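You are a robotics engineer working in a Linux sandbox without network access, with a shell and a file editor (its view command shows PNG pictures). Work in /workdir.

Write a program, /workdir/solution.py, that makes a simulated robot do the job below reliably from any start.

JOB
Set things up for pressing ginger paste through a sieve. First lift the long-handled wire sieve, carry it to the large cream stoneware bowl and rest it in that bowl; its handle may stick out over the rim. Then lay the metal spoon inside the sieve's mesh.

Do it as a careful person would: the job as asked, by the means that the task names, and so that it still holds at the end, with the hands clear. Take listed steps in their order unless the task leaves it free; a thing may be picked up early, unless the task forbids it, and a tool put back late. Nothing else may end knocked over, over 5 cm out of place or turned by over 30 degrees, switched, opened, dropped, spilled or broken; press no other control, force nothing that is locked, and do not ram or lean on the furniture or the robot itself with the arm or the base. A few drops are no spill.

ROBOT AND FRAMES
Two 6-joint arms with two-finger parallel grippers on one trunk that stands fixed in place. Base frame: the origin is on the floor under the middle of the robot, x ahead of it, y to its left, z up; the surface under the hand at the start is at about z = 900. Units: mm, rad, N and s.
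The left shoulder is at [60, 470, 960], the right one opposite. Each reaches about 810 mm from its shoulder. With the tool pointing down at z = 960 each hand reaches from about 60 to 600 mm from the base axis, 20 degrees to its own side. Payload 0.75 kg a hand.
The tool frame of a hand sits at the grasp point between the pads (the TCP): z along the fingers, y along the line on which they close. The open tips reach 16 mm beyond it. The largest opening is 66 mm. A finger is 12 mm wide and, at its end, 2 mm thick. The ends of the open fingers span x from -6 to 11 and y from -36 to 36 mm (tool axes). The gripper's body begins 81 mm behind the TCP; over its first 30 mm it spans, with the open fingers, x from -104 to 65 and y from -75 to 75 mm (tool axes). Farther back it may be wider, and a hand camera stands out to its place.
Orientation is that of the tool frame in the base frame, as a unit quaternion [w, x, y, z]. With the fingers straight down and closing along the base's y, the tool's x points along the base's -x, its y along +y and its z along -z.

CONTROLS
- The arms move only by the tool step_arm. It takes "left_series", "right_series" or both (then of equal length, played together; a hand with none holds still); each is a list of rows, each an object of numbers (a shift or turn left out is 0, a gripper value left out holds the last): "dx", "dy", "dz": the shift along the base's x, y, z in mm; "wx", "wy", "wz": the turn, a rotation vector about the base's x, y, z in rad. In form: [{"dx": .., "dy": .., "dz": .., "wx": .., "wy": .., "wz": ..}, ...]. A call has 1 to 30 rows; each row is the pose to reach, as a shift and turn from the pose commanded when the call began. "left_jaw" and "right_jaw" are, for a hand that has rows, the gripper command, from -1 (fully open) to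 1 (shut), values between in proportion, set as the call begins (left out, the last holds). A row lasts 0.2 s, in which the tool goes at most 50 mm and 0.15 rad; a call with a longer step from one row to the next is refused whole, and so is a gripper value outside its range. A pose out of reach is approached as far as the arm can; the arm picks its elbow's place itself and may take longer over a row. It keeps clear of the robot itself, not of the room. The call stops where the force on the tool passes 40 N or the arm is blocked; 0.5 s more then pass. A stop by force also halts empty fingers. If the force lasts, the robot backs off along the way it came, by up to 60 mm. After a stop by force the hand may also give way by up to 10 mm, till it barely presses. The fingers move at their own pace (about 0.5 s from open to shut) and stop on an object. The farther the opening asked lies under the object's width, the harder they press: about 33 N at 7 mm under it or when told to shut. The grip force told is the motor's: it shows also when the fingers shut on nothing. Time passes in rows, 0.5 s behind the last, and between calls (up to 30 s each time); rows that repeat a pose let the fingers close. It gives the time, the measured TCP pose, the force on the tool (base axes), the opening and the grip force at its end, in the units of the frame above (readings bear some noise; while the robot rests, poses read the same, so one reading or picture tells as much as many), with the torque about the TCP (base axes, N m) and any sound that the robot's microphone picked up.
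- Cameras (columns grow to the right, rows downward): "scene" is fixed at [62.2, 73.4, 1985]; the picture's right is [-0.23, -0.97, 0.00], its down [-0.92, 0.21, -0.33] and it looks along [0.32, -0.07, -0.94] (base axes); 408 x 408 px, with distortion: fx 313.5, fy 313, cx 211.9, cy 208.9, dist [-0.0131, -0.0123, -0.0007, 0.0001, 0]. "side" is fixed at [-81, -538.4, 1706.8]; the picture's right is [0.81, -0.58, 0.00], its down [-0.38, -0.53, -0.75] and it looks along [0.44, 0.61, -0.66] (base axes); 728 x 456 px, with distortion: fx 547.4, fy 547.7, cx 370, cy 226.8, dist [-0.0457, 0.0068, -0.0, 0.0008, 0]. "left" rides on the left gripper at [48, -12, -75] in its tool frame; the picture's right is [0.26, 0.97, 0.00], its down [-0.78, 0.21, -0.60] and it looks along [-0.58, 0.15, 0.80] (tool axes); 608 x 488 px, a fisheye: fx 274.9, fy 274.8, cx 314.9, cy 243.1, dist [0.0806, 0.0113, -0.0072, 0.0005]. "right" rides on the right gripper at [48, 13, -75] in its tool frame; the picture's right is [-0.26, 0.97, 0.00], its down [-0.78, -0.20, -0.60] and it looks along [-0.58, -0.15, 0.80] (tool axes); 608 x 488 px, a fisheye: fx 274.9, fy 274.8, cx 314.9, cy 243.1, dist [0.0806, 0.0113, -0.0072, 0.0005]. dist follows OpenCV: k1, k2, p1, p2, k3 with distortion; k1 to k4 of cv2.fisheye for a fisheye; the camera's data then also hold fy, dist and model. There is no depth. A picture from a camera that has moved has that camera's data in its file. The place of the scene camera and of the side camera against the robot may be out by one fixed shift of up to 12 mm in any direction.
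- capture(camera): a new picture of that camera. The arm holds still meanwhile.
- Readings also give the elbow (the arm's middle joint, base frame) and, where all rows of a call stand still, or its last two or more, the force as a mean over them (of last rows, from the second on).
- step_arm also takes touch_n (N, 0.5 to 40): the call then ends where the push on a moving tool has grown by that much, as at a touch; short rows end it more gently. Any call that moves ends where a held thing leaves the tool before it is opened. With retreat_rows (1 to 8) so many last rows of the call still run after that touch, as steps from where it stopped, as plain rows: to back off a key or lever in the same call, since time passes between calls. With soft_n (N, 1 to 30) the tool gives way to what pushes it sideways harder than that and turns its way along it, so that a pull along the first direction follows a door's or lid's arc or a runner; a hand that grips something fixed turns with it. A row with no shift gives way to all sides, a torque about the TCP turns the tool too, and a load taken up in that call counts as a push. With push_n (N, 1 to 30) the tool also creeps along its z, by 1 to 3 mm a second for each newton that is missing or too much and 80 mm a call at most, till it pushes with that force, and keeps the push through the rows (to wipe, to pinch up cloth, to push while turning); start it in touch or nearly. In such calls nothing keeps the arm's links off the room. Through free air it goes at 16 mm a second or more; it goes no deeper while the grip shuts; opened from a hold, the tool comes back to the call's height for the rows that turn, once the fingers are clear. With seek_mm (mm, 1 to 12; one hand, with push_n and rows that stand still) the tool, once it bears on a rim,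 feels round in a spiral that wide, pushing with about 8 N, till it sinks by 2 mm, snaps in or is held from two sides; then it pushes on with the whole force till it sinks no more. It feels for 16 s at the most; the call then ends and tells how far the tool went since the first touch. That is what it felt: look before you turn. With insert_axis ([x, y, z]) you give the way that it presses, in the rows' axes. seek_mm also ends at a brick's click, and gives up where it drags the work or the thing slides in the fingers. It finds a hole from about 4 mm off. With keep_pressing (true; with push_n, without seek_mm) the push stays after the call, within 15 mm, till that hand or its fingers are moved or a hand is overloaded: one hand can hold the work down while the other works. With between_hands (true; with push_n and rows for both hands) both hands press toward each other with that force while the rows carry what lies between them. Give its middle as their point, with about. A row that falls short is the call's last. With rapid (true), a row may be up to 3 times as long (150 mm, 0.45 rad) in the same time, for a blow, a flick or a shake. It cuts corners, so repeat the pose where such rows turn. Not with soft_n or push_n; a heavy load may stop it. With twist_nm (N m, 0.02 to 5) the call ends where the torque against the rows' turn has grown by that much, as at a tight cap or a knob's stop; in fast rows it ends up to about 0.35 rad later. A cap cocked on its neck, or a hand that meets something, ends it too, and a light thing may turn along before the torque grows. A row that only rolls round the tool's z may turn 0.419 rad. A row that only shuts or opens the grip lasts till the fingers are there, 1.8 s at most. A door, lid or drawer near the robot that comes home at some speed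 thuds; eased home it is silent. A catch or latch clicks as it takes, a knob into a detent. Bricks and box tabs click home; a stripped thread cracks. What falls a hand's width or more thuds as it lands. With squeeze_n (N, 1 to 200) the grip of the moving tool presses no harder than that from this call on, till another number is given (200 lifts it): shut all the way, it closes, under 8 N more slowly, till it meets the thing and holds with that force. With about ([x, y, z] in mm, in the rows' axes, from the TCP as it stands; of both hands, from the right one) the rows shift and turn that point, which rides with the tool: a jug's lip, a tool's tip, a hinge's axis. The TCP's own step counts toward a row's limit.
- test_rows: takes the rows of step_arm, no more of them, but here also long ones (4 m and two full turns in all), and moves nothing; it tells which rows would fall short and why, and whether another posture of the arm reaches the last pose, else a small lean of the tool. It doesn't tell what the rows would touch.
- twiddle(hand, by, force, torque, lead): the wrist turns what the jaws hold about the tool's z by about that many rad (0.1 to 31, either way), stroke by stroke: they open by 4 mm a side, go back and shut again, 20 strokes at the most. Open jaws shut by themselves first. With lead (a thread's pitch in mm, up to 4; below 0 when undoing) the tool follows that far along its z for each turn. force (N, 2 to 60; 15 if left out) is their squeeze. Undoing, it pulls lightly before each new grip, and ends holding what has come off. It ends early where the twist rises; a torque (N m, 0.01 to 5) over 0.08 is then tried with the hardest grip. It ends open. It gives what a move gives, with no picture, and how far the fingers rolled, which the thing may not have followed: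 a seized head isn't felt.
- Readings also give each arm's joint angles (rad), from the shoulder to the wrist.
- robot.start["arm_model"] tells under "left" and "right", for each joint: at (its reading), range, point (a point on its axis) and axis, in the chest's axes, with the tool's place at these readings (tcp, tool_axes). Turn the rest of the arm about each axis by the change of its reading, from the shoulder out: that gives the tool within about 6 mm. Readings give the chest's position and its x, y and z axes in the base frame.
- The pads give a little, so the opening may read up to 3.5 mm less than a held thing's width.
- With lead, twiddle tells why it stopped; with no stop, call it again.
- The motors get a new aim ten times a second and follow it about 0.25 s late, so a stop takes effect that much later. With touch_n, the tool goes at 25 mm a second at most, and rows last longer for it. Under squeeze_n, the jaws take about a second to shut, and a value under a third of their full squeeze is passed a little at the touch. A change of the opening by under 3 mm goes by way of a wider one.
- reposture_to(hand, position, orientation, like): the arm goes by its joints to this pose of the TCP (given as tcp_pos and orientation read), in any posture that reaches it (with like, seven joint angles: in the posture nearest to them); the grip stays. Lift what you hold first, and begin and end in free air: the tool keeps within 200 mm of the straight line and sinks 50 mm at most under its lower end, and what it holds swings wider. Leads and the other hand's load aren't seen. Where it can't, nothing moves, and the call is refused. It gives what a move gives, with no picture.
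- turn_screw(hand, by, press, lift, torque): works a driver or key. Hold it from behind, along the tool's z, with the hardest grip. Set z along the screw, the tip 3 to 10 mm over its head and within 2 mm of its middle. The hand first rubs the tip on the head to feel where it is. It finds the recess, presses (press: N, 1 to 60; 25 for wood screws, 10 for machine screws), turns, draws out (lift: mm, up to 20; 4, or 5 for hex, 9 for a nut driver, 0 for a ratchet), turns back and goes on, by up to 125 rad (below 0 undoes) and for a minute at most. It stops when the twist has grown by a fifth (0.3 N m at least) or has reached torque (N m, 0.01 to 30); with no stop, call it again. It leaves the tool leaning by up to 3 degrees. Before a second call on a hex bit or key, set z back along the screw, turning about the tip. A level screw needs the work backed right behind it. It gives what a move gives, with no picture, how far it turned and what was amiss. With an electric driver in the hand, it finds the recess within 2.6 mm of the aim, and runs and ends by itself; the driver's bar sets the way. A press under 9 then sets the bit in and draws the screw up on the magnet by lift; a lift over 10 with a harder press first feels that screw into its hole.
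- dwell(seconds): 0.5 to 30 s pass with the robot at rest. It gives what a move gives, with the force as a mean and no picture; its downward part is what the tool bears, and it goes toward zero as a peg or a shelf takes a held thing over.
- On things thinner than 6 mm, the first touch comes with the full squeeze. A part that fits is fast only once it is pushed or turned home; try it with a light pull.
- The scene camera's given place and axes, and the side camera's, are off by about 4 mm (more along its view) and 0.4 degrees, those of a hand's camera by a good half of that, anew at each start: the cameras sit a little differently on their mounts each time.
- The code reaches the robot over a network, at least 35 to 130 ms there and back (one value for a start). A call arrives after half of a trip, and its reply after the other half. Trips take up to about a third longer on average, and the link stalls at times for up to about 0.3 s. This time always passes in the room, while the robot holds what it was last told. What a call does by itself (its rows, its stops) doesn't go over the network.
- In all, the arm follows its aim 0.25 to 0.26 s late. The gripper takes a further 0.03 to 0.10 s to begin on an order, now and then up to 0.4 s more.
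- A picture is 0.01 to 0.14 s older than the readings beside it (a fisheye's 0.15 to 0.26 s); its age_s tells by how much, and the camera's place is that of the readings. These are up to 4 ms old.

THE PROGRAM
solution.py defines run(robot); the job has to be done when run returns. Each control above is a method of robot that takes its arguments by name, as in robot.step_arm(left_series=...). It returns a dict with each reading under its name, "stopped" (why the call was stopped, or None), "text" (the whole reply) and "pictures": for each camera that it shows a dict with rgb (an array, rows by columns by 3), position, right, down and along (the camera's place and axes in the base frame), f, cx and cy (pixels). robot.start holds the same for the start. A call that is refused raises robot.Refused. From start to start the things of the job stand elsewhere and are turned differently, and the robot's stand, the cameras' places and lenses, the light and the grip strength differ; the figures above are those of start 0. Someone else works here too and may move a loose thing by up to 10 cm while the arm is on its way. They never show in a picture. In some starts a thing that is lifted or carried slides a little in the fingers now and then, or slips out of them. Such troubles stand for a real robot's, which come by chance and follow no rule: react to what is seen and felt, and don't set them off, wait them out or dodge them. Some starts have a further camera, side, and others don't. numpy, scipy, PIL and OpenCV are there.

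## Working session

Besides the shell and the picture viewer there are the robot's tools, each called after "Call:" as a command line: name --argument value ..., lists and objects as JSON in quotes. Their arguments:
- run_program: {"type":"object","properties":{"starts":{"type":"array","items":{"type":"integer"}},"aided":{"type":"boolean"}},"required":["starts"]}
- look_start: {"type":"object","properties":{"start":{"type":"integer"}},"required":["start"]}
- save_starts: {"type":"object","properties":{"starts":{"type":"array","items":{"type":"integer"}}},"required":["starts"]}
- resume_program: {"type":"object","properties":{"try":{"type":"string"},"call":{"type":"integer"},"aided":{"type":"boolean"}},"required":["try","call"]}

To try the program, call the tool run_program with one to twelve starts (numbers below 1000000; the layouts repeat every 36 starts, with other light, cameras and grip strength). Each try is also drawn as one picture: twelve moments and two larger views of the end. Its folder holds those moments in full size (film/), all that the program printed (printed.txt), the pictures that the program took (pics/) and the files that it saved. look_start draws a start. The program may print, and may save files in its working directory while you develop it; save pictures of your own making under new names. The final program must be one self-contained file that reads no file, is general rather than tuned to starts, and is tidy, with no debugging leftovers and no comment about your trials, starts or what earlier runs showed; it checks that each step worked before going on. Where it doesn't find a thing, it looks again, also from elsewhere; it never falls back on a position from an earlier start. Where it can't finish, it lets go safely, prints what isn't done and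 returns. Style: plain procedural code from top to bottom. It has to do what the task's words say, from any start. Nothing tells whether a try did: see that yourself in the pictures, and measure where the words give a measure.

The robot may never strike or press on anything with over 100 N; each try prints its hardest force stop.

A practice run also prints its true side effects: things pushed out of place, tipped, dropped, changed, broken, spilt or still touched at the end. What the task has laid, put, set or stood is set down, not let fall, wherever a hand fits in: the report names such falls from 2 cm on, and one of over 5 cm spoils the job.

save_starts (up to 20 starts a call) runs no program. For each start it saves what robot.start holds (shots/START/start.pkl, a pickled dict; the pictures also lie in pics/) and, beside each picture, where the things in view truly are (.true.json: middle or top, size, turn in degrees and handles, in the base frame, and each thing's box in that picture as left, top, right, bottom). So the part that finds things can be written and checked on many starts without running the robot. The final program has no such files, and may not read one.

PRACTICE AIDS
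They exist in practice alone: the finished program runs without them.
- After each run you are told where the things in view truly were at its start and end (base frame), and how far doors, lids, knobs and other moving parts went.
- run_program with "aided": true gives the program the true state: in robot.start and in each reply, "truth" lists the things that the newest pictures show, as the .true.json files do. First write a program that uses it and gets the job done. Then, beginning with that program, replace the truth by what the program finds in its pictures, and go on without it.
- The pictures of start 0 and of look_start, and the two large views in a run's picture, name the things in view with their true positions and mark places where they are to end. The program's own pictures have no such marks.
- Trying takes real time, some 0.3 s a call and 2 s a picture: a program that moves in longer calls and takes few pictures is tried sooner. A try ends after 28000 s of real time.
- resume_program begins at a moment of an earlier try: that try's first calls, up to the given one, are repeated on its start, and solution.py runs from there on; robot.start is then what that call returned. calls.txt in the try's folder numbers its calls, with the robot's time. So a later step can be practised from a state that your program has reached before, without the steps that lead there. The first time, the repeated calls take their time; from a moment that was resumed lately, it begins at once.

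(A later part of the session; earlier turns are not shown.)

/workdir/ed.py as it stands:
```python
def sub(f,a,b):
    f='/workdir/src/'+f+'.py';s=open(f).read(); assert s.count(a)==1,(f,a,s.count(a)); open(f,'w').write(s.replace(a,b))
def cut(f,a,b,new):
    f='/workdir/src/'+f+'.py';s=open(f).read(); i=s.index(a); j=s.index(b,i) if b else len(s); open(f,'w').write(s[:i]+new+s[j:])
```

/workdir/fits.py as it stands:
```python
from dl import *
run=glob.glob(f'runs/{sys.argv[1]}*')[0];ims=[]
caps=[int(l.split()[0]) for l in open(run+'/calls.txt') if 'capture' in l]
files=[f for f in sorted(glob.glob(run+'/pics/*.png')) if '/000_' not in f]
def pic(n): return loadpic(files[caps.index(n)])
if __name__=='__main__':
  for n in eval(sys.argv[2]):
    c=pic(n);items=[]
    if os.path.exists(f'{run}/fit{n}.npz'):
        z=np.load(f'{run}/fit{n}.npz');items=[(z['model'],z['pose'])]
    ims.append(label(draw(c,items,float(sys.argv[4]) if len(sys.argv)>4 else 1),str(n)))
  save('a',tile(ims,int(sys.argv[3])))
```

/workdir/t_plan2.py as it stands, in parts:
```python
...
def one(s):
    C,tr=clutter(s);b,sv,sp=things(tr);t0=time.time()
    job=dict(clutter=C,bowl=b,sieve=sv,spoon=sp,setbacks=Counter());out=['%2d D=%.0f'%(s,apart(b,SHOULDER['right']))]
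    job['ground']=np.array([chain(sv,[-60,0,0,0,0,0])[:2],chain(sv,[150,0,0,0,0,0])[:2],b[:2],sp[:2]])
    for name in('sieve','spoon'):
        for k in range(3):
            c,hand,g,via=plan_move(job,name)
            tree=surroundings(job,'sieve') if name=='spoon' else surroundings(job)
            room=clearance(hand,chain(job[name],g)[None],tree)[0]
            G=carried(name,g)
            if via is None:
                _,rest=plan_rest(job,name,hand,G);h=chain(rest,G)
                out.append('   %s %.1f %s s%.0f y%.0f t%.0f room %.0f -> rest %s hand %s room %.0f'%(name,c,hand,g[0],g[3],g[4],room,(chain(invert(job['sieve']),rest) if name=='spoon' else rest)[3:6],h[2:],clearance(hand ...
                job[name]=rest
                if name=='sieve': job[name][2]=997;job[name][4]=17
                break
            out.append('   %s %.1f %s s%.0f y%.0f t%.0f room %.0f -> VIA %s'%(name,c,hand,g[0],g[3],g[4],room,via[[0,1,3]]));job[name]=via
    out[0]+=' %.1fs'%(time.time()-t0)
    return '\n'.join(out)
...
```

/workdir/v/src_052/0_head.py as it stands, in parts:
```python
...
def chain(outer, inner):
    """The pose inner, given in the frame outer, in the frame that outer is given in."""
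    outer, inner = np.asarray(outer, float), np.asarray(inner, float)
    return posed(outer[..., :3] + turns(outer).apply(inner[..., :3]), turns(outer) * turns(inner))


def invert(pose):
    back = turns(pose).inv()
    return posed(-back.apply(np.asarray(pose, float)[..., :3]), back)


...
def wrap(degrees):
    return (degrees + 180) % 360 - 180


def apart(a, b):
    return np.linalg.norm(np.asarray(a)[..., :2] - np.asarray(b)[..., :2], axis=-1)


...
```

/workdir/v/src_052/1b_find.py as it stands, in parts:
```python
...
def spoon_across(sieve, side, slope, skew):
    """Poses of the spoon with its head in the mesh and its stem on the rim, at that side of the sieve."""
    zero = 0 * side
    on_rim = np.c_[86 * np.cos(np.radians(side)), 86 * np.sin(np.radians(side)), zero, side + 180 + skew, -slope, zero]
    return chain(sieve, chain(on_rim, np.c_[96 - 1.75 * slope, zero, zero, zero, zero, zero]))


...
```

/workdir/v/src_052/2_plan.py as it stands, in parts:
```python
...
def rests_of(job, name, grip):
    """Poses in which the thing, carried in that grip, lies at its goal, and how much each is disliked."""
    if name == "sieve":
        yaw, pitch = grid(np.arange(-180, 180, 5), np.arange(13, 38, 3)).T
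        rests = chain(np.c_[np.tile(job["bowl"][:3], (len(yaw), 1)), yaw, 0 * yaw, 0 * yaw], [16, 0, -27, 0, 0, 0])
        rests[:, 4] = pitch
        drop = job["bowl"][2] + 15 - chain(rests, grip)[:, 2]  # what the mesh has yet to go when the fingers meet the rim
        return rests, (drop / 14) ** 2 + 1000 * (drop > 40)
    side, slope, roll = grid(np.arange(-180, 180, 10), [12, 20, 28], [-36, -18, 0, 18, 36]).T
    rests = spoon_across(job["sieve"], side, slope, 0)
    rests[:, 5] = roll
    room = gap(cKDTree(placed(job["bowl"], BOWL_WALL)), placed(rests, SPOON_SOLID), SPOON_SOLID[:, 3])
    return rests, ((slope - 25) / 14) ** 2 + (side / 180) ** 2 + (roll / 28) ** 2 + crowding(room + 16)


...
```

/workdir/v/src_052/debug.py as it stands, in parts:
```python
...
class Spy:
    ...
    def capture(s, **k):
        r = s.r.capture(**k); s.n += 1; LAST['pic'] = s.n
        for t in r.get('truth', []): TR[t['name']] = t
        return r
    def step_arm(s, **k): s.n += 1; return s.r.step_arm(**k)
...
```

Call:
resume_program --try "052_start3054" --call 79 --aided true

```text
start 3054: the program ran to its end; ended at 147 s after 5 calls; force stops 0; side effects: spoon is still touched; picture: runs/053_start3054/film.png
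truly, at the start (base frame, mm): sieve middle [350.0, -280.0, 946.0], turned -90.0 degrees; stoneware mixing bowl middle [353.0, 84.0, 962.0], turned -1.0 degrees; spoon middle [531.0, -207.0, 909.0], turned 104.0 degrees; yellow citrus reamer middle [524.0, -387.0, 1030.0], turned -90.0 degrees; juicer cup middle [516.0, -386.0, 961.0], turned -90.0 degrees; batter tub lid middle [423.0, -585.0, 1105.0], turned -90.0 degrees; hand soap pump middle [675.0, -236.0, 1091.0], slid to -0.0 (shut 0.0, open 12.0); gold jar lid middle [644.0, -303.0, 1022.0], turned -70.0 degrees; batter tub middle [423.0, -585.0, 1003.0], turned -90.0 degrees
truly, at the end (base frame, mm): sieve middle [269.0, 49.0, 990.0], turned -159.0 degrees; stoneware mixing bowl middle [352.0, 85.0, 962.0], turned -4.0 degrees; spoon middle [529.0, -208.0, 909.0], turned 114.0 degrees; ginger paste jar middle [644.0, -303.0, 962.0], turned -70.0 degrees; hand soap bottle middle [683.0, -240.0, 986.0], turned -65.0 degrees; juicer cup middle [516.0, -386.0, 961.0], turned -90.0 degrees; gold jar lid middle [644.0, -303.0, 1022.0], turned -70.0 degrees; yellow citrus reamer middle [524.0, -387.0, 1030.0], turned -90.0 degrees; hand soap pump middle [675.0, -236.0, 1091.0], slid to -0.0 (shut 0.0, open 12.0); steel milk jug middle [619.0, -436.0, 947.0], turned -150.0 degrees; brown sugar bag middle [794.0, -309.0, 992.0], turned -83.0 degrees; front lid clip middle [738.0, -316.0, 1100.0], turned to 0.0 degrees (shut 0.0, open 110.0); tall food box middle [802.0, -308.0, 1007.0], turned -83.0 degrees; left lid clip middle [791.0, -219.0, 1100.0], turned to 0.0 degrees (shut 0.0, open 110.0); blue cleaning cloth middle [795.0, -314.0, 1121.0], its own corners [[826.0, -232.0, 1129.0], [830.0, -236.0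, 1128.0], [747.0, -245.0, 1122.0], [750.0, -243.0, 1123.0]], 18% lying open; food box lid middle [802.0, -308.0, 1116.0], turned -83.0 degrees
truly, parts that move: hand soap pump slides from 0 (shut) to 12 (open) mm: -0 at the start, -0 to -0 on the way, -0 at the end; front lid clip turns from 0 (shut) to 110 (open) degrees: 0 at the start, 0 to 0 on the way, 0 at the end; left lid clip turns from 0 (shut) to 110 (open) degrees: 0 at the start, 0 to 0 on the way, 0 at the end
t: 143.3
left_tcp_pos: [301.7, 470.4, 1260.3]
left_orientation: [0.232, 0.29, 0.926, -0.075]
left_force: [0.6, 0.1, 0.5]
left_mean force: [0.33, -0.02, 0.14]
left_ft_torque: [-0.02, -0.02, 0.01]
left_grip_width: 66.0
left_grasp_force: 0.1
left_joint angles: [-0.323, -0.421, 0.0, 1.356, 0.412, 1.874, -0.74]
left_elbow: [-4.7, 448.1, 1257.9]
right_tcp_pos: [536.3, -225.4, 917.2]
right_orientation: [0.123, 0.518, 0.844, -0.069]
right_force: [11.9, 8.7, 14.2]
right_mean force: [4.43, 3.47, 8.95]
right_ft_torque: [-0.07, 0.54, -0.04]
right_grip_width: 7.5
right_grasp_force: 33.2
right_joint angles: [0.578, 0.703, 0.0, 1.007, -0.283, 1.457, 1.716]
right_elbow: [260.0, -339.0, 1150.0]
right joints allow a turn about the tool's z of: [1.222, -4.712]
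chest position: [-0.3, 0.1, 959.8]
chest axes: [[1.0, 0.0, 0.0003], [0.0, 1.0, -0.0001], [-0.0003, 0.0001, 1.0]]
{'name': 'spoon', 'centre': [529.0, -208.0, 909.0], 'size': [189.0, 39.0, 18.0], 'yaw': 114.0, 'tilt': 16, 'foot_top_z': [895.0, 924.0], 'handles': [[540.0, -232.0, 909.0]]}
{'name': 'spoon', 'centre': [529.0, -208.0, 909.0], 'size': [189.0, 39.0, 18.0], 'yaw': 114.0, 'tilt': 16, 'foot_top_z': [895.0, 924.0], 'handles': [[540.0, -232.0, 909.0]]}
7.5 33.2
7.5 33.1
7.5 32.8
```

```bash
cd /workdir && cat > solution.py <<'E'
def run(robot):
    r=robot.start
    print('\n'.join(l for l in r['text'].split('\n') if not l.startswith(('left','chest','right_j','right_el','right j'))), r['stopped'])
    for c in ('right','scene'):
        r=robot.capture(camera=c)
        for t in r.get('truth',[]):
            if t['name']=='spoon': print(t)
    for k in range(2):
        r=robot.step_arm(right_series=[{}]*3); print(r['right_grip_width'],r['right_grasp_force'])
E
```

```text
(no output)
```

Call:
resume_program --try "052_start3054" --call 83 --aided true

```text
start 3054: the program ran to its end; ended at 152 s after 4 calls; force stops 0; side effects: spoon is still touched; picture: runs/054_start3054/film.png
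truly, at the start (base frame, mm): sieve middle [350.0, -280.0, 946.0], turned -90.0 degrees; stoneware mixing bowl middle [353.0, 84.0, 962.0], turned -1.0 degrees; spoon middle [531.0, -207.0, 909.0], turned 104.0 degrees; yellow citrus reamer middle [524.0, -387.0, 1030.0], turned -90.0 degrees; juicer cup middle [516.0, -386.0, 961.0], turned -90.0 degrees; batter tub lid middle [423.0, -585.0, 1105.0], turned -90.0 degrees; hand soap pump middle [675.0, -236.0, 1091.0], slid to -0.0 (shut 0.0, open 12.0); gold jar lid middle [644.0, -303.0, 1022.0], turned -70.0 degrees; batter tub middle [423.0, -585.0, 1003.0], turned -90.0 degrees
truly, at the end (base frame, mm): sieve middle [269.0, 49.0, 990.0], turned -159.0 degrees; stoneware mixing bowl middle [352.0, 85.0, 962.0], turned -4.0 degrees; spoon middle [488.0, -236.0, 1121.0], turned 114.0 degrees; yellow citrus reamer middle [524.0, -387.0, 1030.0], turned -90.0 degrees; hand soap pump middle [675.0, -236.0, 1091.0], slid to -0.0 (shut 0.0, open 12.0); gold jar lid middle [644.0, -303.0, 1022.0], turned -70.0 degrees; juicer cup middle [516.0, -386.0, 961.0], turned -90.0 degrees; ginger paste jar middle [644.0, -303.0, 962.0], turned -70.0 degrees; hand soap bottle middle [683.0, -240.0, 986.0], turned -65.0 degrees; front lid clip middle [738.0, -316.0, 1100.0], turned to 0.0 degrees (shut 0.0, open 110.0); steel milk jug middle [619.0, -436.0, 947.0], turned -150.0 degrees; left lid clip middle [791.0, -219.0, 1100.0], turned to 0.0 degrees (shut 0.0, open 110.0); blue cleaning cloth middle [795.0, -314.0, 1121.0], its own corners [[826.0, -232.0, 1129.0], [830.0, -236.0, 1128.0], [747.0, -245.0, 1122.0], [750.0, -243.0, 1123.0]], 18% lying open; food box lid middle [802.0, -308.0, 1116.0], turned -83.0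 degrees; batter tub lid middle [423.0, -585.0, 1105.0], turned -90.0 degrees; tall food box middle [802.0, -308.0, 1007.0], turned -83.0 degrees
truly, parts that move: hand soap pump slides from 0 (shut) to 12 (open) mm: -0 at the start, -0 to -0 on the way, -0 at the end; front lid clip turns from 0 (shut) to 110 (open) degrees: 0 at the start, 0 to 0 on the way, 0 at the end; left lid clip turns from 0 (shut) to 110 (open) degrees: 0 at the start, 0 to 0 on the way, 0 at the end
t: 149.2
right_tcp_pos: [494.2, -254.4, 1128.4]
right_orientation: [0.163, 0.525, 0.835, 0.021]
right_force: [20.8, 12.5, 11.8]
right_ft_torque: [-0.13, 0.29, -0.05]
right_grip_width: 7.5
right_grasp_force: 32.9 None
{'name': 'spoon', 'centre': [488.0, -236.0, 1121.0], 'size': [189.0, 39.0, 18.0], 'yaw': 114.0, 'tilt': 28, 'foot_top_z': [1101.0, 1140.0], 'handles': [[499.0, -260.0, 1120.0]]}
{'name': 'spoon', 'centre': [488.0, -236.0, 1121.0], 'size': [189.0, 39.0, 18.0], 'yaw': 114.0, 'tilt': 28, 'foot_top_z': [1101.0, 1140.0], 'handles': [[499.0, -260.0, 1120.0]]}
7.5 33.3
7.5 33.5
```

Call:
resume_program --try "052_start3054" --call 87 --aided true

```text
start 3054: the program ran to its end; ended at 162 s after 4 calls; force stops 0; side effects: spoon is still touched; picture: runs/055_start3054/film.png
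truly, at the start (base frame, mm): sieve middle [350.0, -280.0, 946.0], turned -90.0 degrees; stoneware mixing bowl middle [353.0, 84.0, 962.0], turned -1.0 degrees; spoon middle [531.0, -207.0, 909.0], turned 104.0 degrees; yellow citrus reamer middle [524.0, -387.0, 1030.0], turned -90.0 degrees; juicer cup middle [516.0, -386.0, 961.0], turned -90.0 degrees; batter tub lid middle [423.0, -585.0, 1105.0], turned -90.0 degrees; hand soap pump middle [675.0, -236.0, 1091.0], slid to -0.0 (shut 0.0, open 12.0); gold jar lid middle [644.0, -303.0, 1022.0], turned -70.0 degrees; batter tub middle [423.0, -585.0, 1003.0], turned -90.0 degrees
truly, at the end (base frame, mm): sieve middle [269.0, 49.0, 990.0], turned -159.0 degrees; stoneware mixing bowl middle [352.0, 85.0, 962.0], turned -4.0 degrees; spoon middle [317.0, 112.0, 1053.0], turned -98.0 degrees; loaf tin middle [660.0, 100.0, 935.0], turned -6.0 degrees
truly, parts that move: hand soap pump slides from 0 (shut) to 12 (open) mm: -0 at the start, -0 to -0 on the way, -0 at the end; front lid clip turns from 0 (shut) to 110 (open) degrees: 0 at the start, 0 to 0 on the way, 0 at the end; left lid clip turns from 0 (shut) to 110 (open) degrees: 0 at the start, 0 to 0 on the way, 0 at the end
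t: 159.3
right_tcp_pos: [319.6, 126.3, 1074.2]
right_orientation: [0.258, -0.637, 0.686, 0.238]
right_force: [5.8, 9.1, 6.6]
right_ft_torque: [-0.26, 0.12, 0.07]
right_grip_width: 7.5
right_grasp_force: 32.9 None
{'name': 'spoon', 'centre': [317.0, 111.0, 1054.0], 'size': [189.0, 39.0, 18.0], 'yaw': -98.0, 'tilt': 30, 'foot_top_z': [1004.0, 1104.0], 'handles': [[320.0, 136.0, 1064.0]]}
{'name': 'spoon', 'centre': [317.0, 111.0, 1054.0], 'size': [189.0, 39.0, 18.0], 'yaw': -98.0, 'tilt': 30, 'foot_top_z': [1004.0, 1104.0], 'handles': [[320.0, 136.0, 1063.0]]}
7.5 33.3
7.5 32.7
```

```bash
cd /workdir && OMP_NUM_THREADS=1 python fits.py 052_start3054 "[57,88,100]" 3 1.4; ls runs/052_start3054/film runs/052_start3054; cat runs/052_start3054/printed.txt
```

```text
runs/052_start3054:
calls.txt
film
film.png
pics
printed.txt
solution.py

runs/052_start3054/film:
00_0s.png
01_86s.png
02_168s.png
03_396s.png
04_611s.png
05_770s.png
06_1018s.png
07_1165s.png
08_1317s.png
09_1488s.png
10_1589s.png
11_1718s.png
Not done: the spoon is not in the sieve; it did not work out in twenty goes
```

View /workdir/v/a.png

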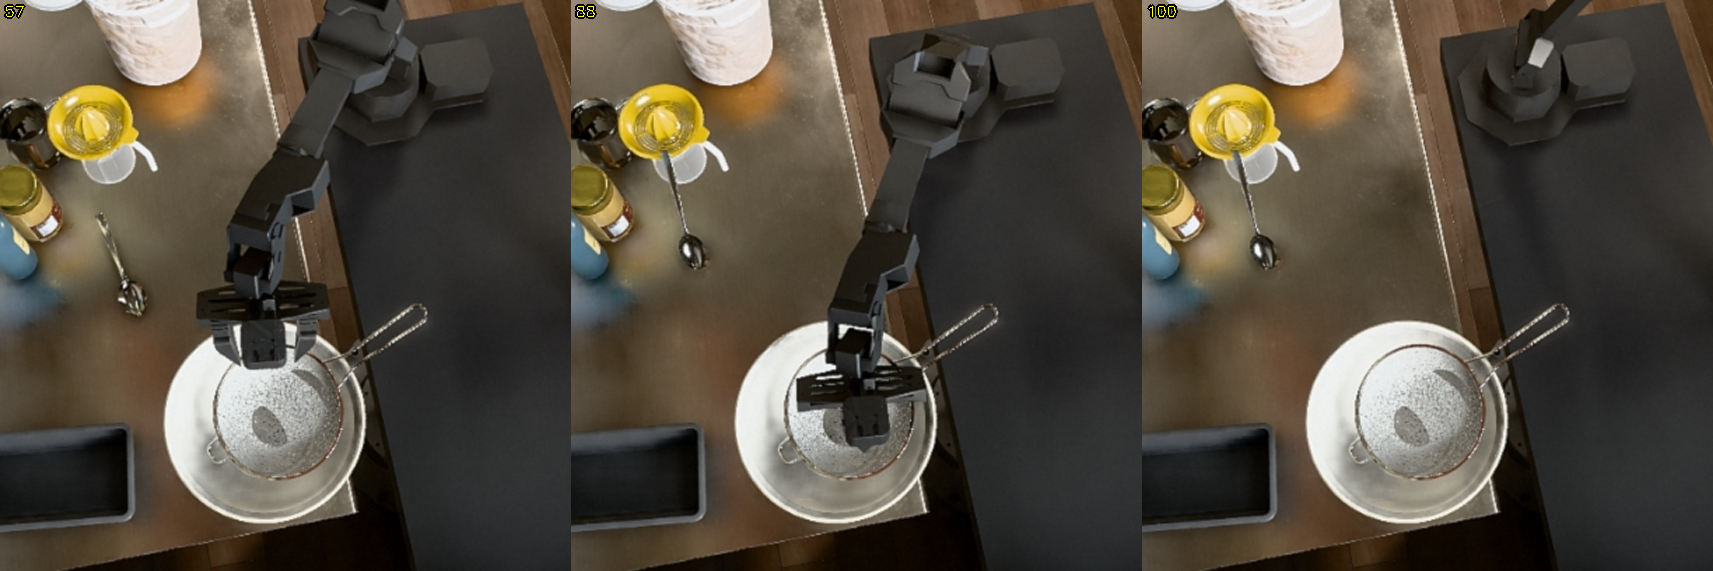

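```bash
cd /workdir && grep -h -B3 -A4 "left the tool\|held thing\|SOUND" runs/04*/log.txt | cut -c1-170 | head -60; cat > solution.py <<'E'
def run(robot):
    r=robot.start
    print(r['right_grip_width'],r['right_grasp_force'])
    for k in range(3):
        r=robot.step_arm(right_series=[{}]*3); print(r['right_grip_width'],r['right_grasp_force'])
    for k in range(6):
        r=robot.step_arm(right_series=[{}]*2,right_jaw=-1,squeeze_n=200)
        r=robot.step_arm(right_series=[{}]*5,right_jaw=1,squeeze_n=200); print('shut',r['right_grip_width'],r['right_grasp_force'])
        r=robot.step_arm(right_series=[{'dz':-10*(-1)**k}]*3); print('  ',r['right_grip_width'],r['right_grasp_force'])
E
```

```text
short [-2 -3 -11 0 -1 -1] of [362 -76 947 -72 34 1]
pick_up True t443 l [360 -78 936 -71 33 -0] w4.9 g31 F[0 -1 -9]
rest cost 0.4 [350 142 986 40 -44 0] hand [364 154 990 40 -12 -0]
STOP t445 l [367 -86 1108 -74 44 4] w0.0 g24 F[2 -3 4] goal [360 -78 1105 -74 44 3] (left hand): the held thing left the tool; the commanded p
SOUND heard: thud
lay_in False t454 l [364 154 1066 41 -11 -0] w0.0 g24 F[14 -12 7]
short [-3 2 10 -1 0 -1] of [364 155 1136 40 -11 -2]
let go t460 l [361 156 1146 39 -11 -3] w22.0 g0 F[-17 13 -16]
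short [5 -4 -10 1 -0 1] of [361 156 1180 38 -9 -13]
```

Call:
resume_program --try "052_start3054" --call 53

```text
start 3054: the program ran to its end; ended at 133 s after 21 calls; force stops 0; side effects: none; picture: runs/056_start3054/film.png
truly, at the start (base frame, mm): sieve middle [350.0, -280.0, 946.0], turned -90.0 degrees; stoneware mixing bowl middle [353.0, 84.0, 962.0], turned -1.0 degrees; spoon middle [531.0, -207.0, 909.0], turned 104.0 degrees; yellow citrus reamer middle [524.0, -387.0, 1030.0], turned -90.0 degrees; juicer cup middle [516.0, -386.0, 961.0], turned -90.0 degrees; batter tub lid middle [423.0, -585.0, 1105.0], turned -90.0 degrees; hand soap pump middle [675.0, -236.0, 1091.0], slid to -0.0 (shut 0.0, open 12.0); gold jar lid middle [644.0, -303.0, 1022.0], turned -70.0 degrees; batter tub middle [423.0, -585.0, 1003.0], turned -90.0 degrees
truly, at the end (base frame, mm): sieve middle [269.0, 49.0, 990.0], turned -159.0 degrees; stoneware mixing bowl middle [352.0, 85.0, 962.0], turned -4.0 degrees; spoon middle [531.0, -207.0, 909.0], turned 104.0 degrees; batter tub lid middle [423.0, -585.0, 1105.0], turned -90.0 degrees; batter tub middle [423.0, -585.0, 1003.0], turned -90.0 degrees; yellow citrus reamer middle [524.0, -387.0, 1030.0], turned -90.0 degrees; juicer cup middle [516.0, -386.0, 961.0], turned -90.0 degrees; spare tub lid middle [577.0, -759.0, 1107.0], turned -90.0 degrees
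truly, parts that move: hand soap pump slides from 0 (shut) to 12 (open) mm: -0 at the start, -0 to -0 on the way, -0 at the end; front lid clip turns from 0 (shut) to 110 (open) degrees: 0 at the start, 0 to 0 on the way, 0 at the end
0.0 24.1
0.0 24.2
0.0 24.4
0.0 23.7
shut 0.0 26.0
   0.0 25.6
shut 0.0 23.5
   0.0 24.1
shut 0.0 25.6
   0.0 25.8
shut 0.0 25.4
   0.0 25.3
shut 0.0 26.1
   0.0 25.7
shut 0.0 25.6
   0.0 25.8
```

```bash
cd /workdir && for d in runs/0[2345]*; do [ -f $d/log.txt ] && grep -h " w0\.[0-9] g" $d/log.txt | grep -o "^[a-z_ ]*[A-Za-z]* t[0-9]* . \|w0\.[0-9] g[0-9]*" | paste - - | sed "s|^|${d#runs/} |" | awk -v m="$(grep -o 'w[1-9][0-9.]* g[0-9]*' $d/log.txt | sed 's/.* g//' | sort -n | tail -1)" '{print $0, "full", m}'; done | cut -c1-90 | head -50
```

```text
024_start2 lay_in True t242 l 	w0.0 g31 full 34
024_start3 STOP t239 l 	w0.0 g25 full 33
024_start3 lay_in False t239 l 	w0.0 g25 full 33
025_start19 touch True t301 l 	w0.0 g26 full 26
025_start19 lay_in True t301 l 	w0.0 g26 full 26
025_start6 touch True t376 r 	w0.0 g21 full 22
025_start6 lay_in True t376 r 	w0.0 g21 full 22
026_start119 STOP t204 r 	w0.0 g25 full 28
026_start119 touch False t204 r 	w0.0 g25 full 28
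026_start122 STOP t101 r 	w0.0 g20 full 25
026_start122 lay_in False t109 r 	w0.0 g20 full 25
026_start123 pick_up False t55 r 	w0.0 g7 full 32
026_start123 shut t235 r 	w0.0 g26 full 32
026_start123 pick_up False t235 r 	w0.0 g26 full 32
026_start123 shut t308 l 	w0.0 g26 full 32
026_start123 pick_up False t308 l 	w0.0 g26 full 32
026_start136 pick_up False t231 l 	w0.0 g16 full 27
026_start136 pick_up False t289 l 	w0.0 g13 full 27
026_start136 pick_up False t348 l 	w0.0 g4 full 27
026_start136 pick_up False t404 l 	w0.0 g11 full 27
026_start136 pick_up False t463 l 	w0.0 g18 full 27
026_start136 pick_up False t523 l 	w0.0 g16 full 27
026_start136 pick_up False t583 l 	w0.0 g1 full 27
026_start136 pick_up False t640 l 	w0.0 g17 full 27
034_start123 touch True t434 l 	w0.2 g34 full 34
034_start123 lay_in True t434 l 	w0.2 g34 full 34
038_start110 shut t224 l 	w0.0 g29 full 29
038_start110 pick_up True t228 l 	w0.0 g29 full 29
038_start110 touch True t247 l 	w0.0 g29 full 29
038_start110 lay_in True t247 l 	w0.0 g29 full 29
038_start122 touch True t161 r 	w0.4 g26 full 25
044_start1018 STOP t445 l 	w0.0 g24 full 31
044_start1018 lay_in False t454 l 	w0.0 g24 full 31
045_start1027 touch True t347 l 	w0.3 g34 full 33
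045_start1027 lay_in True t347 l 	w0.3 g34 full 33
051_start2018 touch True t163 r 	w0.8 g33 full 33
051_start2018 shut t230 l 	w0.7 g33 full 33
051_start2018 pick_up True t233 l 	w0.8 g33 full 33
051_start2040 shut t395 l 	w0.0 g29 full 32
051_start2040 pick_up True t399 l 	w0.0 g29 full 32
051_start2040 touch True t419 l 	w0.0 g29 full 32
051_start2040 lay_in True t419 l 	w0.0 g29 full 32
051_start2044 shut t493 l 	w0.0 g32 full 33
051_start2044 pick_up True t496 l 	w0.0 g33 full 33
051_start2044 touch True t516 l 	w0.0 g32 full 33
051_start2044 lay_in True t516 l 	w0.0 g32 full 33
```

```bash
cd /workdir && cat > t_in.py <<'E'
from dl import *
np.set_printoptions(precision=0)
rows=[]
for f in sorted(glob.glob('runs/0[3-9]*/log.txt')):
    m=re.search(r'END sieve \[(.*?)\] spoon \[(.*?)\]',open(f).read())
    if not m or 'nan' in m.group(0): continue
    s,p=[np.array(g.split(),float) for g in m.groups()]
    if s[2]<990 or apart(s,p)>120: continue
    q=chain(invert(s),np.r_[p[:2],p[2]+9,p[3:5],0]); rows.append((f[5:-8],q))
for n,s,y,p,py in [(3044,(322,35),-153,(401,102,963),-146),(3045,(322,4),-175,(374,-34,979),59),(3047,(282,37),-160,(396,47,965),145),(3049,(300,54),-146,(342,66,984),50),(3050,(350,45),-147,(415,39,982),94),(3051,(324,37),-152,(368,47,982),63),(3054,(274,37),-157,(324,142,981),-111),(3055,(325,18),-140,(421,103,973),-126),(3058,(275,51),-155,(357,120,970),-119),(3056,(305,83),-134,(317,115,985),30)]:
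    c=np.r_[s[0]-58*np.cos(np.radians(y)),s[1]-58*np.sin(np.radians(y)),997,y,17,0]; rows.append((n,chain(invert(c),np.r_[p,py,0,0])))
for n,q in sorted(rows,key=lambda r:abs(wrap(r[1][3]-180))): print(n,'side %.0f r %.0f z %.0f'%(wrap(q[3]-180),np.hypot(*q[:2]),q[2]))
E
python t_in.py
```

```text
045_start1032 side 1 r 37 z -23
044_start1018 side -2 r 34 z -22
049_start1043 side 3 r 37 z -21
051_start2031 side 3 r 39 z -21
046_start1043 side 3 r 36 z -23
051_start2019 side 3 r 32 z -22
051_start2040 side -4 r 34 z -22
051_start2038 side -4 r 38 z -22
034_start123 side 5 r 44 z -20
038_start122 side 5 r 38 z -23
045_start1018 side -7 r 36 z -21
051_start2051 side 7 r 38 z -22
038_start111 side 8 r 38 z -24
041_start1019 side 9 r 38 z -24
034_start130 side -10 r 36 z -21
037_start130 side 10 r 35 z -19
038_start110 side -11 r 30 z -21
051_start2030 side -13 r 35 z -19
039_start123 side -13 r 40 z -22
051_start2044 side 16 r 28 z -21
3056 side -17 r 26 z -19
3049 side 17 r 18 z -17
051_start2018 side -18 r 37 z -22
045_start1027 side -21 r 32 z -22
3051 side 36 r 15 z -19
037_start110 side -44 r 36 z -23
037_start122 side -52 r 44 z -19
3045 side 55 r 43 z -20
3050 side 62 r 40 z -16
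043_start1018 side -94 r 39 z -20
039_start136 side 111 r 52 z -22
048_start1017 side -115 r 50 z -22
3047 side 124 r 67 z -15
3054 side -133 r 84 z -7
3058 side -143 r 58 z -13
046_start1034 side -153 r 41 z -21
034_start122 side -162 r 46 z -21
3055 side -165 r 74 z -2
041_start1018 side 172 r 24 z -16
3044 side -173 r 56 z -20
046_start1028 side -176 r 43 z -19
```

```bash
cd /workdir && cat > e_tmp.py <<'E'
from ed import *
sub('2_plan','(side / 180) ** 2 + (roll','(side / 115) ** 4 + (roll')
sub('2_plan','''    rests = spoon_across(job["sieve"], side, slope, 0)
''','''    rests = spoon_across(job["sieve"], side, slope, 0)  # far round from the handle the rim is low, and the stem slides out
''')
E
python e_tmp.py; sed -i "s/(chain(invert(job\['sieve'\]),rest) if name=='spoon' else rest)\[3:6\]/wrap((chain(invert(job['sieve']),rest)-[0,0,0,180,0,0]) if name=='spoon' else rest)[3:6]/" t_plan2.py; OMP_NUM_THREADS=1 timeout 570 python t_plan2.py "range(36)" | grep -v "sieve.*rest" | cut -c1-110
```

```text
 0 D=685 26.5s
   spoon 4.7 right s10 y10 t36 room 38 -> VIA [ 368. -109.  -55.]
   spoon 0.8 left s10 y0 t32 room 38 -> rest [-10. -28.   4.] hand [993.  33. -13.  -0.] room 37
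 1 D=638 20.8s
   spoon 5.3 right s-12 y180 t32 room 38 -> rest [-110.  -28.   -1.] hand [990.  73.  51.  27.] room 18
 2 D=707 21.9s
   spoon 8.5 right s10 y0 t24 room 29 -> VIA [ 414. -133.  -69.]
   spoon 4.7 left s0 y0 t40 room 13 -> rest [-10. -20.   4.] hand [998.  28.   3.  -0.] room 35
 3 D=871 13.4s
   sieve 4.5 right s116 y180 t22 room 33 -> VIA [ 451.   55. -163.]
   spoon 2.0 left s0 y-10 t48 room 28 -> rest [  0. -28.   0.] hand [1000.  -55.    3.    0.] room 28
 4 D=661 26.6s
   spoon 4.1 right s10 y180 t16 room 37 -> VIA [ 351. -132.  -65.]
   spoon 1.3 left s10 y0 t36 room 30 -> rest [  0. -28.   0.] hand [993.  30.  -9.   0.] room 38
 5 D=638 6.8s
   spoon 4.6 right s-12 y180 t32 room 38 -> rest [-110.  -28.   -1.] hand [990.  73.  51.  27.] room 18
 6 D=626 4.8s
   spoon 4.2 right s0 y-10 t52 room 26 -> rest [ 30. -20. -10.] hand [998.  50.  18.   0.] room 19
 7 D=657 29.0s
   spoon 6.5 right s0 y160 t24 room 30 -> VIA [ 364. -150.  -62.]
   spoon 1.5 left s0 y0 t40 room 28 -> rest [  0. -28.   0.] hand [1000.   30.   -5.    0.] room 32
 8 D=685 25.7s
   spoon 5.4 right s10 y0 t36 room 37 -> VIA [ 358. -129.  -69.]
   spoon 0.9 left s0 y0 t36 room 37 -> rest [  0. -28.   0.] hand [1000.   35.   -9.    0.] room 34
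 9 D=596 6.2s
   spoon 2.6 right s0 y190 t16 room 34 -> rest [-80. -12.  17.] hand [998. 106.  30.   0.] room 27
10 D=725 26.0s
   spoon 5.2 right s10 y0 t8 room 31 -> VIA [351. -74. -71.]
   spoon 0.4 left s10 y0 t24 room 38 -> rest [-10. -28.   4.] hand [993.  33. -21.   0.] room 38
11 D=679 24.6s
   spoon 6.8 right s10 y0 t32 room 38 -> VIA [ 400. -139.  -66.]
   spoon 3.5 left s0 y0 t40 room 19 -> rest [  0. -28.   0.] hand [1000.   35.   -5.   -0.] room 32
12 D=684 27.2s
   spoon 4.1 right s10 y180 t40 room 38 -> VIA [ 352. -114.  -75.]
   spoon 0.9 left s10 y0 t36 room 29 -> rest [  0. -28.   0.] hand [993.  40.  -9.   0.] room 38
13 D=659 28.3s
   spoon 4.4 right s10 y0 t8 room 38 -> VIA [ 354. -134.  -64.]
   spoon 1.2 left s10 y0 t36 room 33 -> rest [  0. -28.   0.] hand [993.  30.  -9.   0.] room 38
14 D=707 19.0s
   spoon 15.3 right s-12 y10 t40 room 38 -> VIA [ 405. -132.  -77.]
   spoon 3.5 left s0 y0 t40 room 16 -> rest [-10. -20.   4.] hand [998.  28.   3.  -0.] room 35
15 D=714 41.2s
   spoon 10.9 right s62 y-95 t56 room 36 -> VIA [553. -65. 155.]
   spoon 6.5 right s0 y200 t44 room 34 -> VIA [405. -94. -67.]
   spoon 1.1 left s10 y0 t36 room 28 -> rest [-10. -28.   4.] hand [993.  38.  -9.   0.] room 35
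16 D=638 20.3s
   spoon 5.1 right s0 y-10 t48 room 30 -> rest [ 10. -12.  15.] hand [999.  22.  17.  16.] room 19
17 D=596 6.5s
   spoon 2.7 right s0 y180 t16 room 34 -> rest [-80. -12.  17.] hand [998. 106.  30.   0.] room 27
18 D=717 22.8s
   spoon 5.0 right s10 y10 t36 room 38 -> VIA [ 409. -109.  -60.]
   spoon 1.4 left s0 y0 t36 room 25 -> rest [  0. -28.   0.] hand [1000.   40.   -9.    0.] room 34
19 D=730 6.6s
   spoon 2.4 left s10 y20 t36 room 30 -> rest [-10. -28.   4.] hand [993.  43.  -9.  -0.] room 35
20 D=638 20.4s
   spoon 5.5 right s-12 y180 t32 room 37 -> rest [-110.  -28.   -1.] hand [990.  73.  51.  27.] room 18
21 D=596 6.3s
   spoon 2.4 right s0 y190 t16 room 38 -> rest [-80. -12.  17.] hand [998. 106.  30.   0.] room 27
22 D=725 44.3s
   spoon 7.5 right s60 y-114 t52 room 38 -> VIA [531. -65. 162.]
   spoon 5.2 right s0 y190 t40 room 38 -> VIA [353. -86. -88.]
   spoon 0.5 left s10 y0 t32 room 38 -> rest [-10. -28.   4.] hand [993.  33. -13.  -0.] room 37
23 D=611 7.4s
   spoon 2.3 right s0 y0 t44 room 38 -> rest [ 30. -20.   8.] hand [997.  37.   8.  15.] room 28
24 D=725 26.3s
   spoon 4.1 right s10 y0 t24 room 26 -> VIA [357. -73. -66.]
   spoon 0.4 left s10 y0 t24 room 38 -> rest [-10. -28.   4.] hand [993.  33. -21.   0.] room 38
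25 D=647 7.2s
   spoon 4.3 right s-12 y10 t52 room 38 -> rest [ 40. -20. -13.] hand [1003.   71.   19.    0.] room 19
26 D=674 19.0s
   spoon 9.9 right s-12 y10 t52 room 38 -> rest [ 50. -20. -33.] hand [1002.  101.   20.  -16.] room 7
27 D=638 6.2s
   spoon 4.6 right s0 y-20 t52 room 28 -> rest [ 40. -20. -13.] hand [997.  71.  19.   0.] room 17
28 D=793 44.8s
   sieve 4.6 right s63 y-125 t14 room 38 -> VIA [ 419.  -15. -171.]
   spoon 13.9 right s78 y118 t56 room 30 -> VIA [505.  72. -86.]
   spoon 6.7 right s59 y119 t56 room 38 -> VIA [412. -25. -83.]
   spoon 2.3 left s10 y10 t16 room 27 -> rest [ 30. -20. -10.] hand [992. -20. -18.   0.] room 30
29 D=702 24.2s
   spoon 5.1 right s10 y10 t36 room 38 -> VIA [ 422. -120.  -60.]
   spoon 1.5 left s0 y0 t40 room 28 -> rest [  0. -28.   0.] hand [1000.   40.   -5.    0.] room 32
30 D=627 6.9s
   spoon 3.8 right s-12 y190 t16 room 37 -> rest [-100.  -28.   18.] hand [993.  97.  40.   0.] room 19
31 D=638 20.2s
   spoon 6.2 right s-12 y160 t32 room 33 -> rest [-110.  -28.   -1.] hand [990.  73.  51.  27.] room 18
32 D=691 24.5s
   spoon 3.4 right s10 y180 t16 room 38 -> VIA [ 354. -107.  -70.]
   spoon 0.6 left s10 y0 t32 room 38 -> rest [-10. -28.   4.] hand [993.  28. -13.   0.] room 37
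33 D=713 21.8s
   spoon 3.2 right s10 y180 t16 room 38 -> VIA [363. -67. -56.]
   spoon 0.5 left s10 y0 t24 room 34 -> rest [-10. -28.   4.] hand [993.  38. -21.   0.] room 38
34 D=629 5.5s
   spoon 3.9 right s-12 y170 t16 room 38 -> rest [-100.  -28.   18.] hand [993.  97.  40.   0.] room 19
35 D=806 14.2s
   sieve 4.4 right s63 y-125 t14 room 38 -> VIA [ 407.  -11. -170.]
   spoon 2.1 left s0 y0 t40 room 28 -> rest [  0. -20.   0.] hand [998. -55.   3.   0.] room 37
```

```bash
cd /workdir && diff -r v/src_052 src; head -c 300 solution.py
```

```text
diff -r v/src_052/2_plan.py src/2_plan.py
195c195
<     rests = spoon_across(job["sieve"], side, slope, 0)
---
>     rests = spoon_across(job["sieve"], side, slope, 0)  # far round from the handle the rim is low, and the stem slides out
198c198
<     return rests, ((slope - 25) / 14) ** 2 + (side / 180) ** 2 + (roll / 28) ** 2 + crowding(room + 16)
---
>     return rests, ((slope - 25) / 14) ** 2 + (side / 115) ** 4 + (roll / 28) ** 2 + crowding(room + 16)
def run(robot):
    r=robot.start
    print(r['right_grip_width'],r['right_grasp_force'])
    for k in range(3):
        r=robot.step_arm(right_series=[{}]*3); print(r['right_grip_width'],r['right_grasp_force'])
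    for k in range(6):
        r=robot.step_arm(right_series=[{}]*2,right_jaw=-1,squeeze
```

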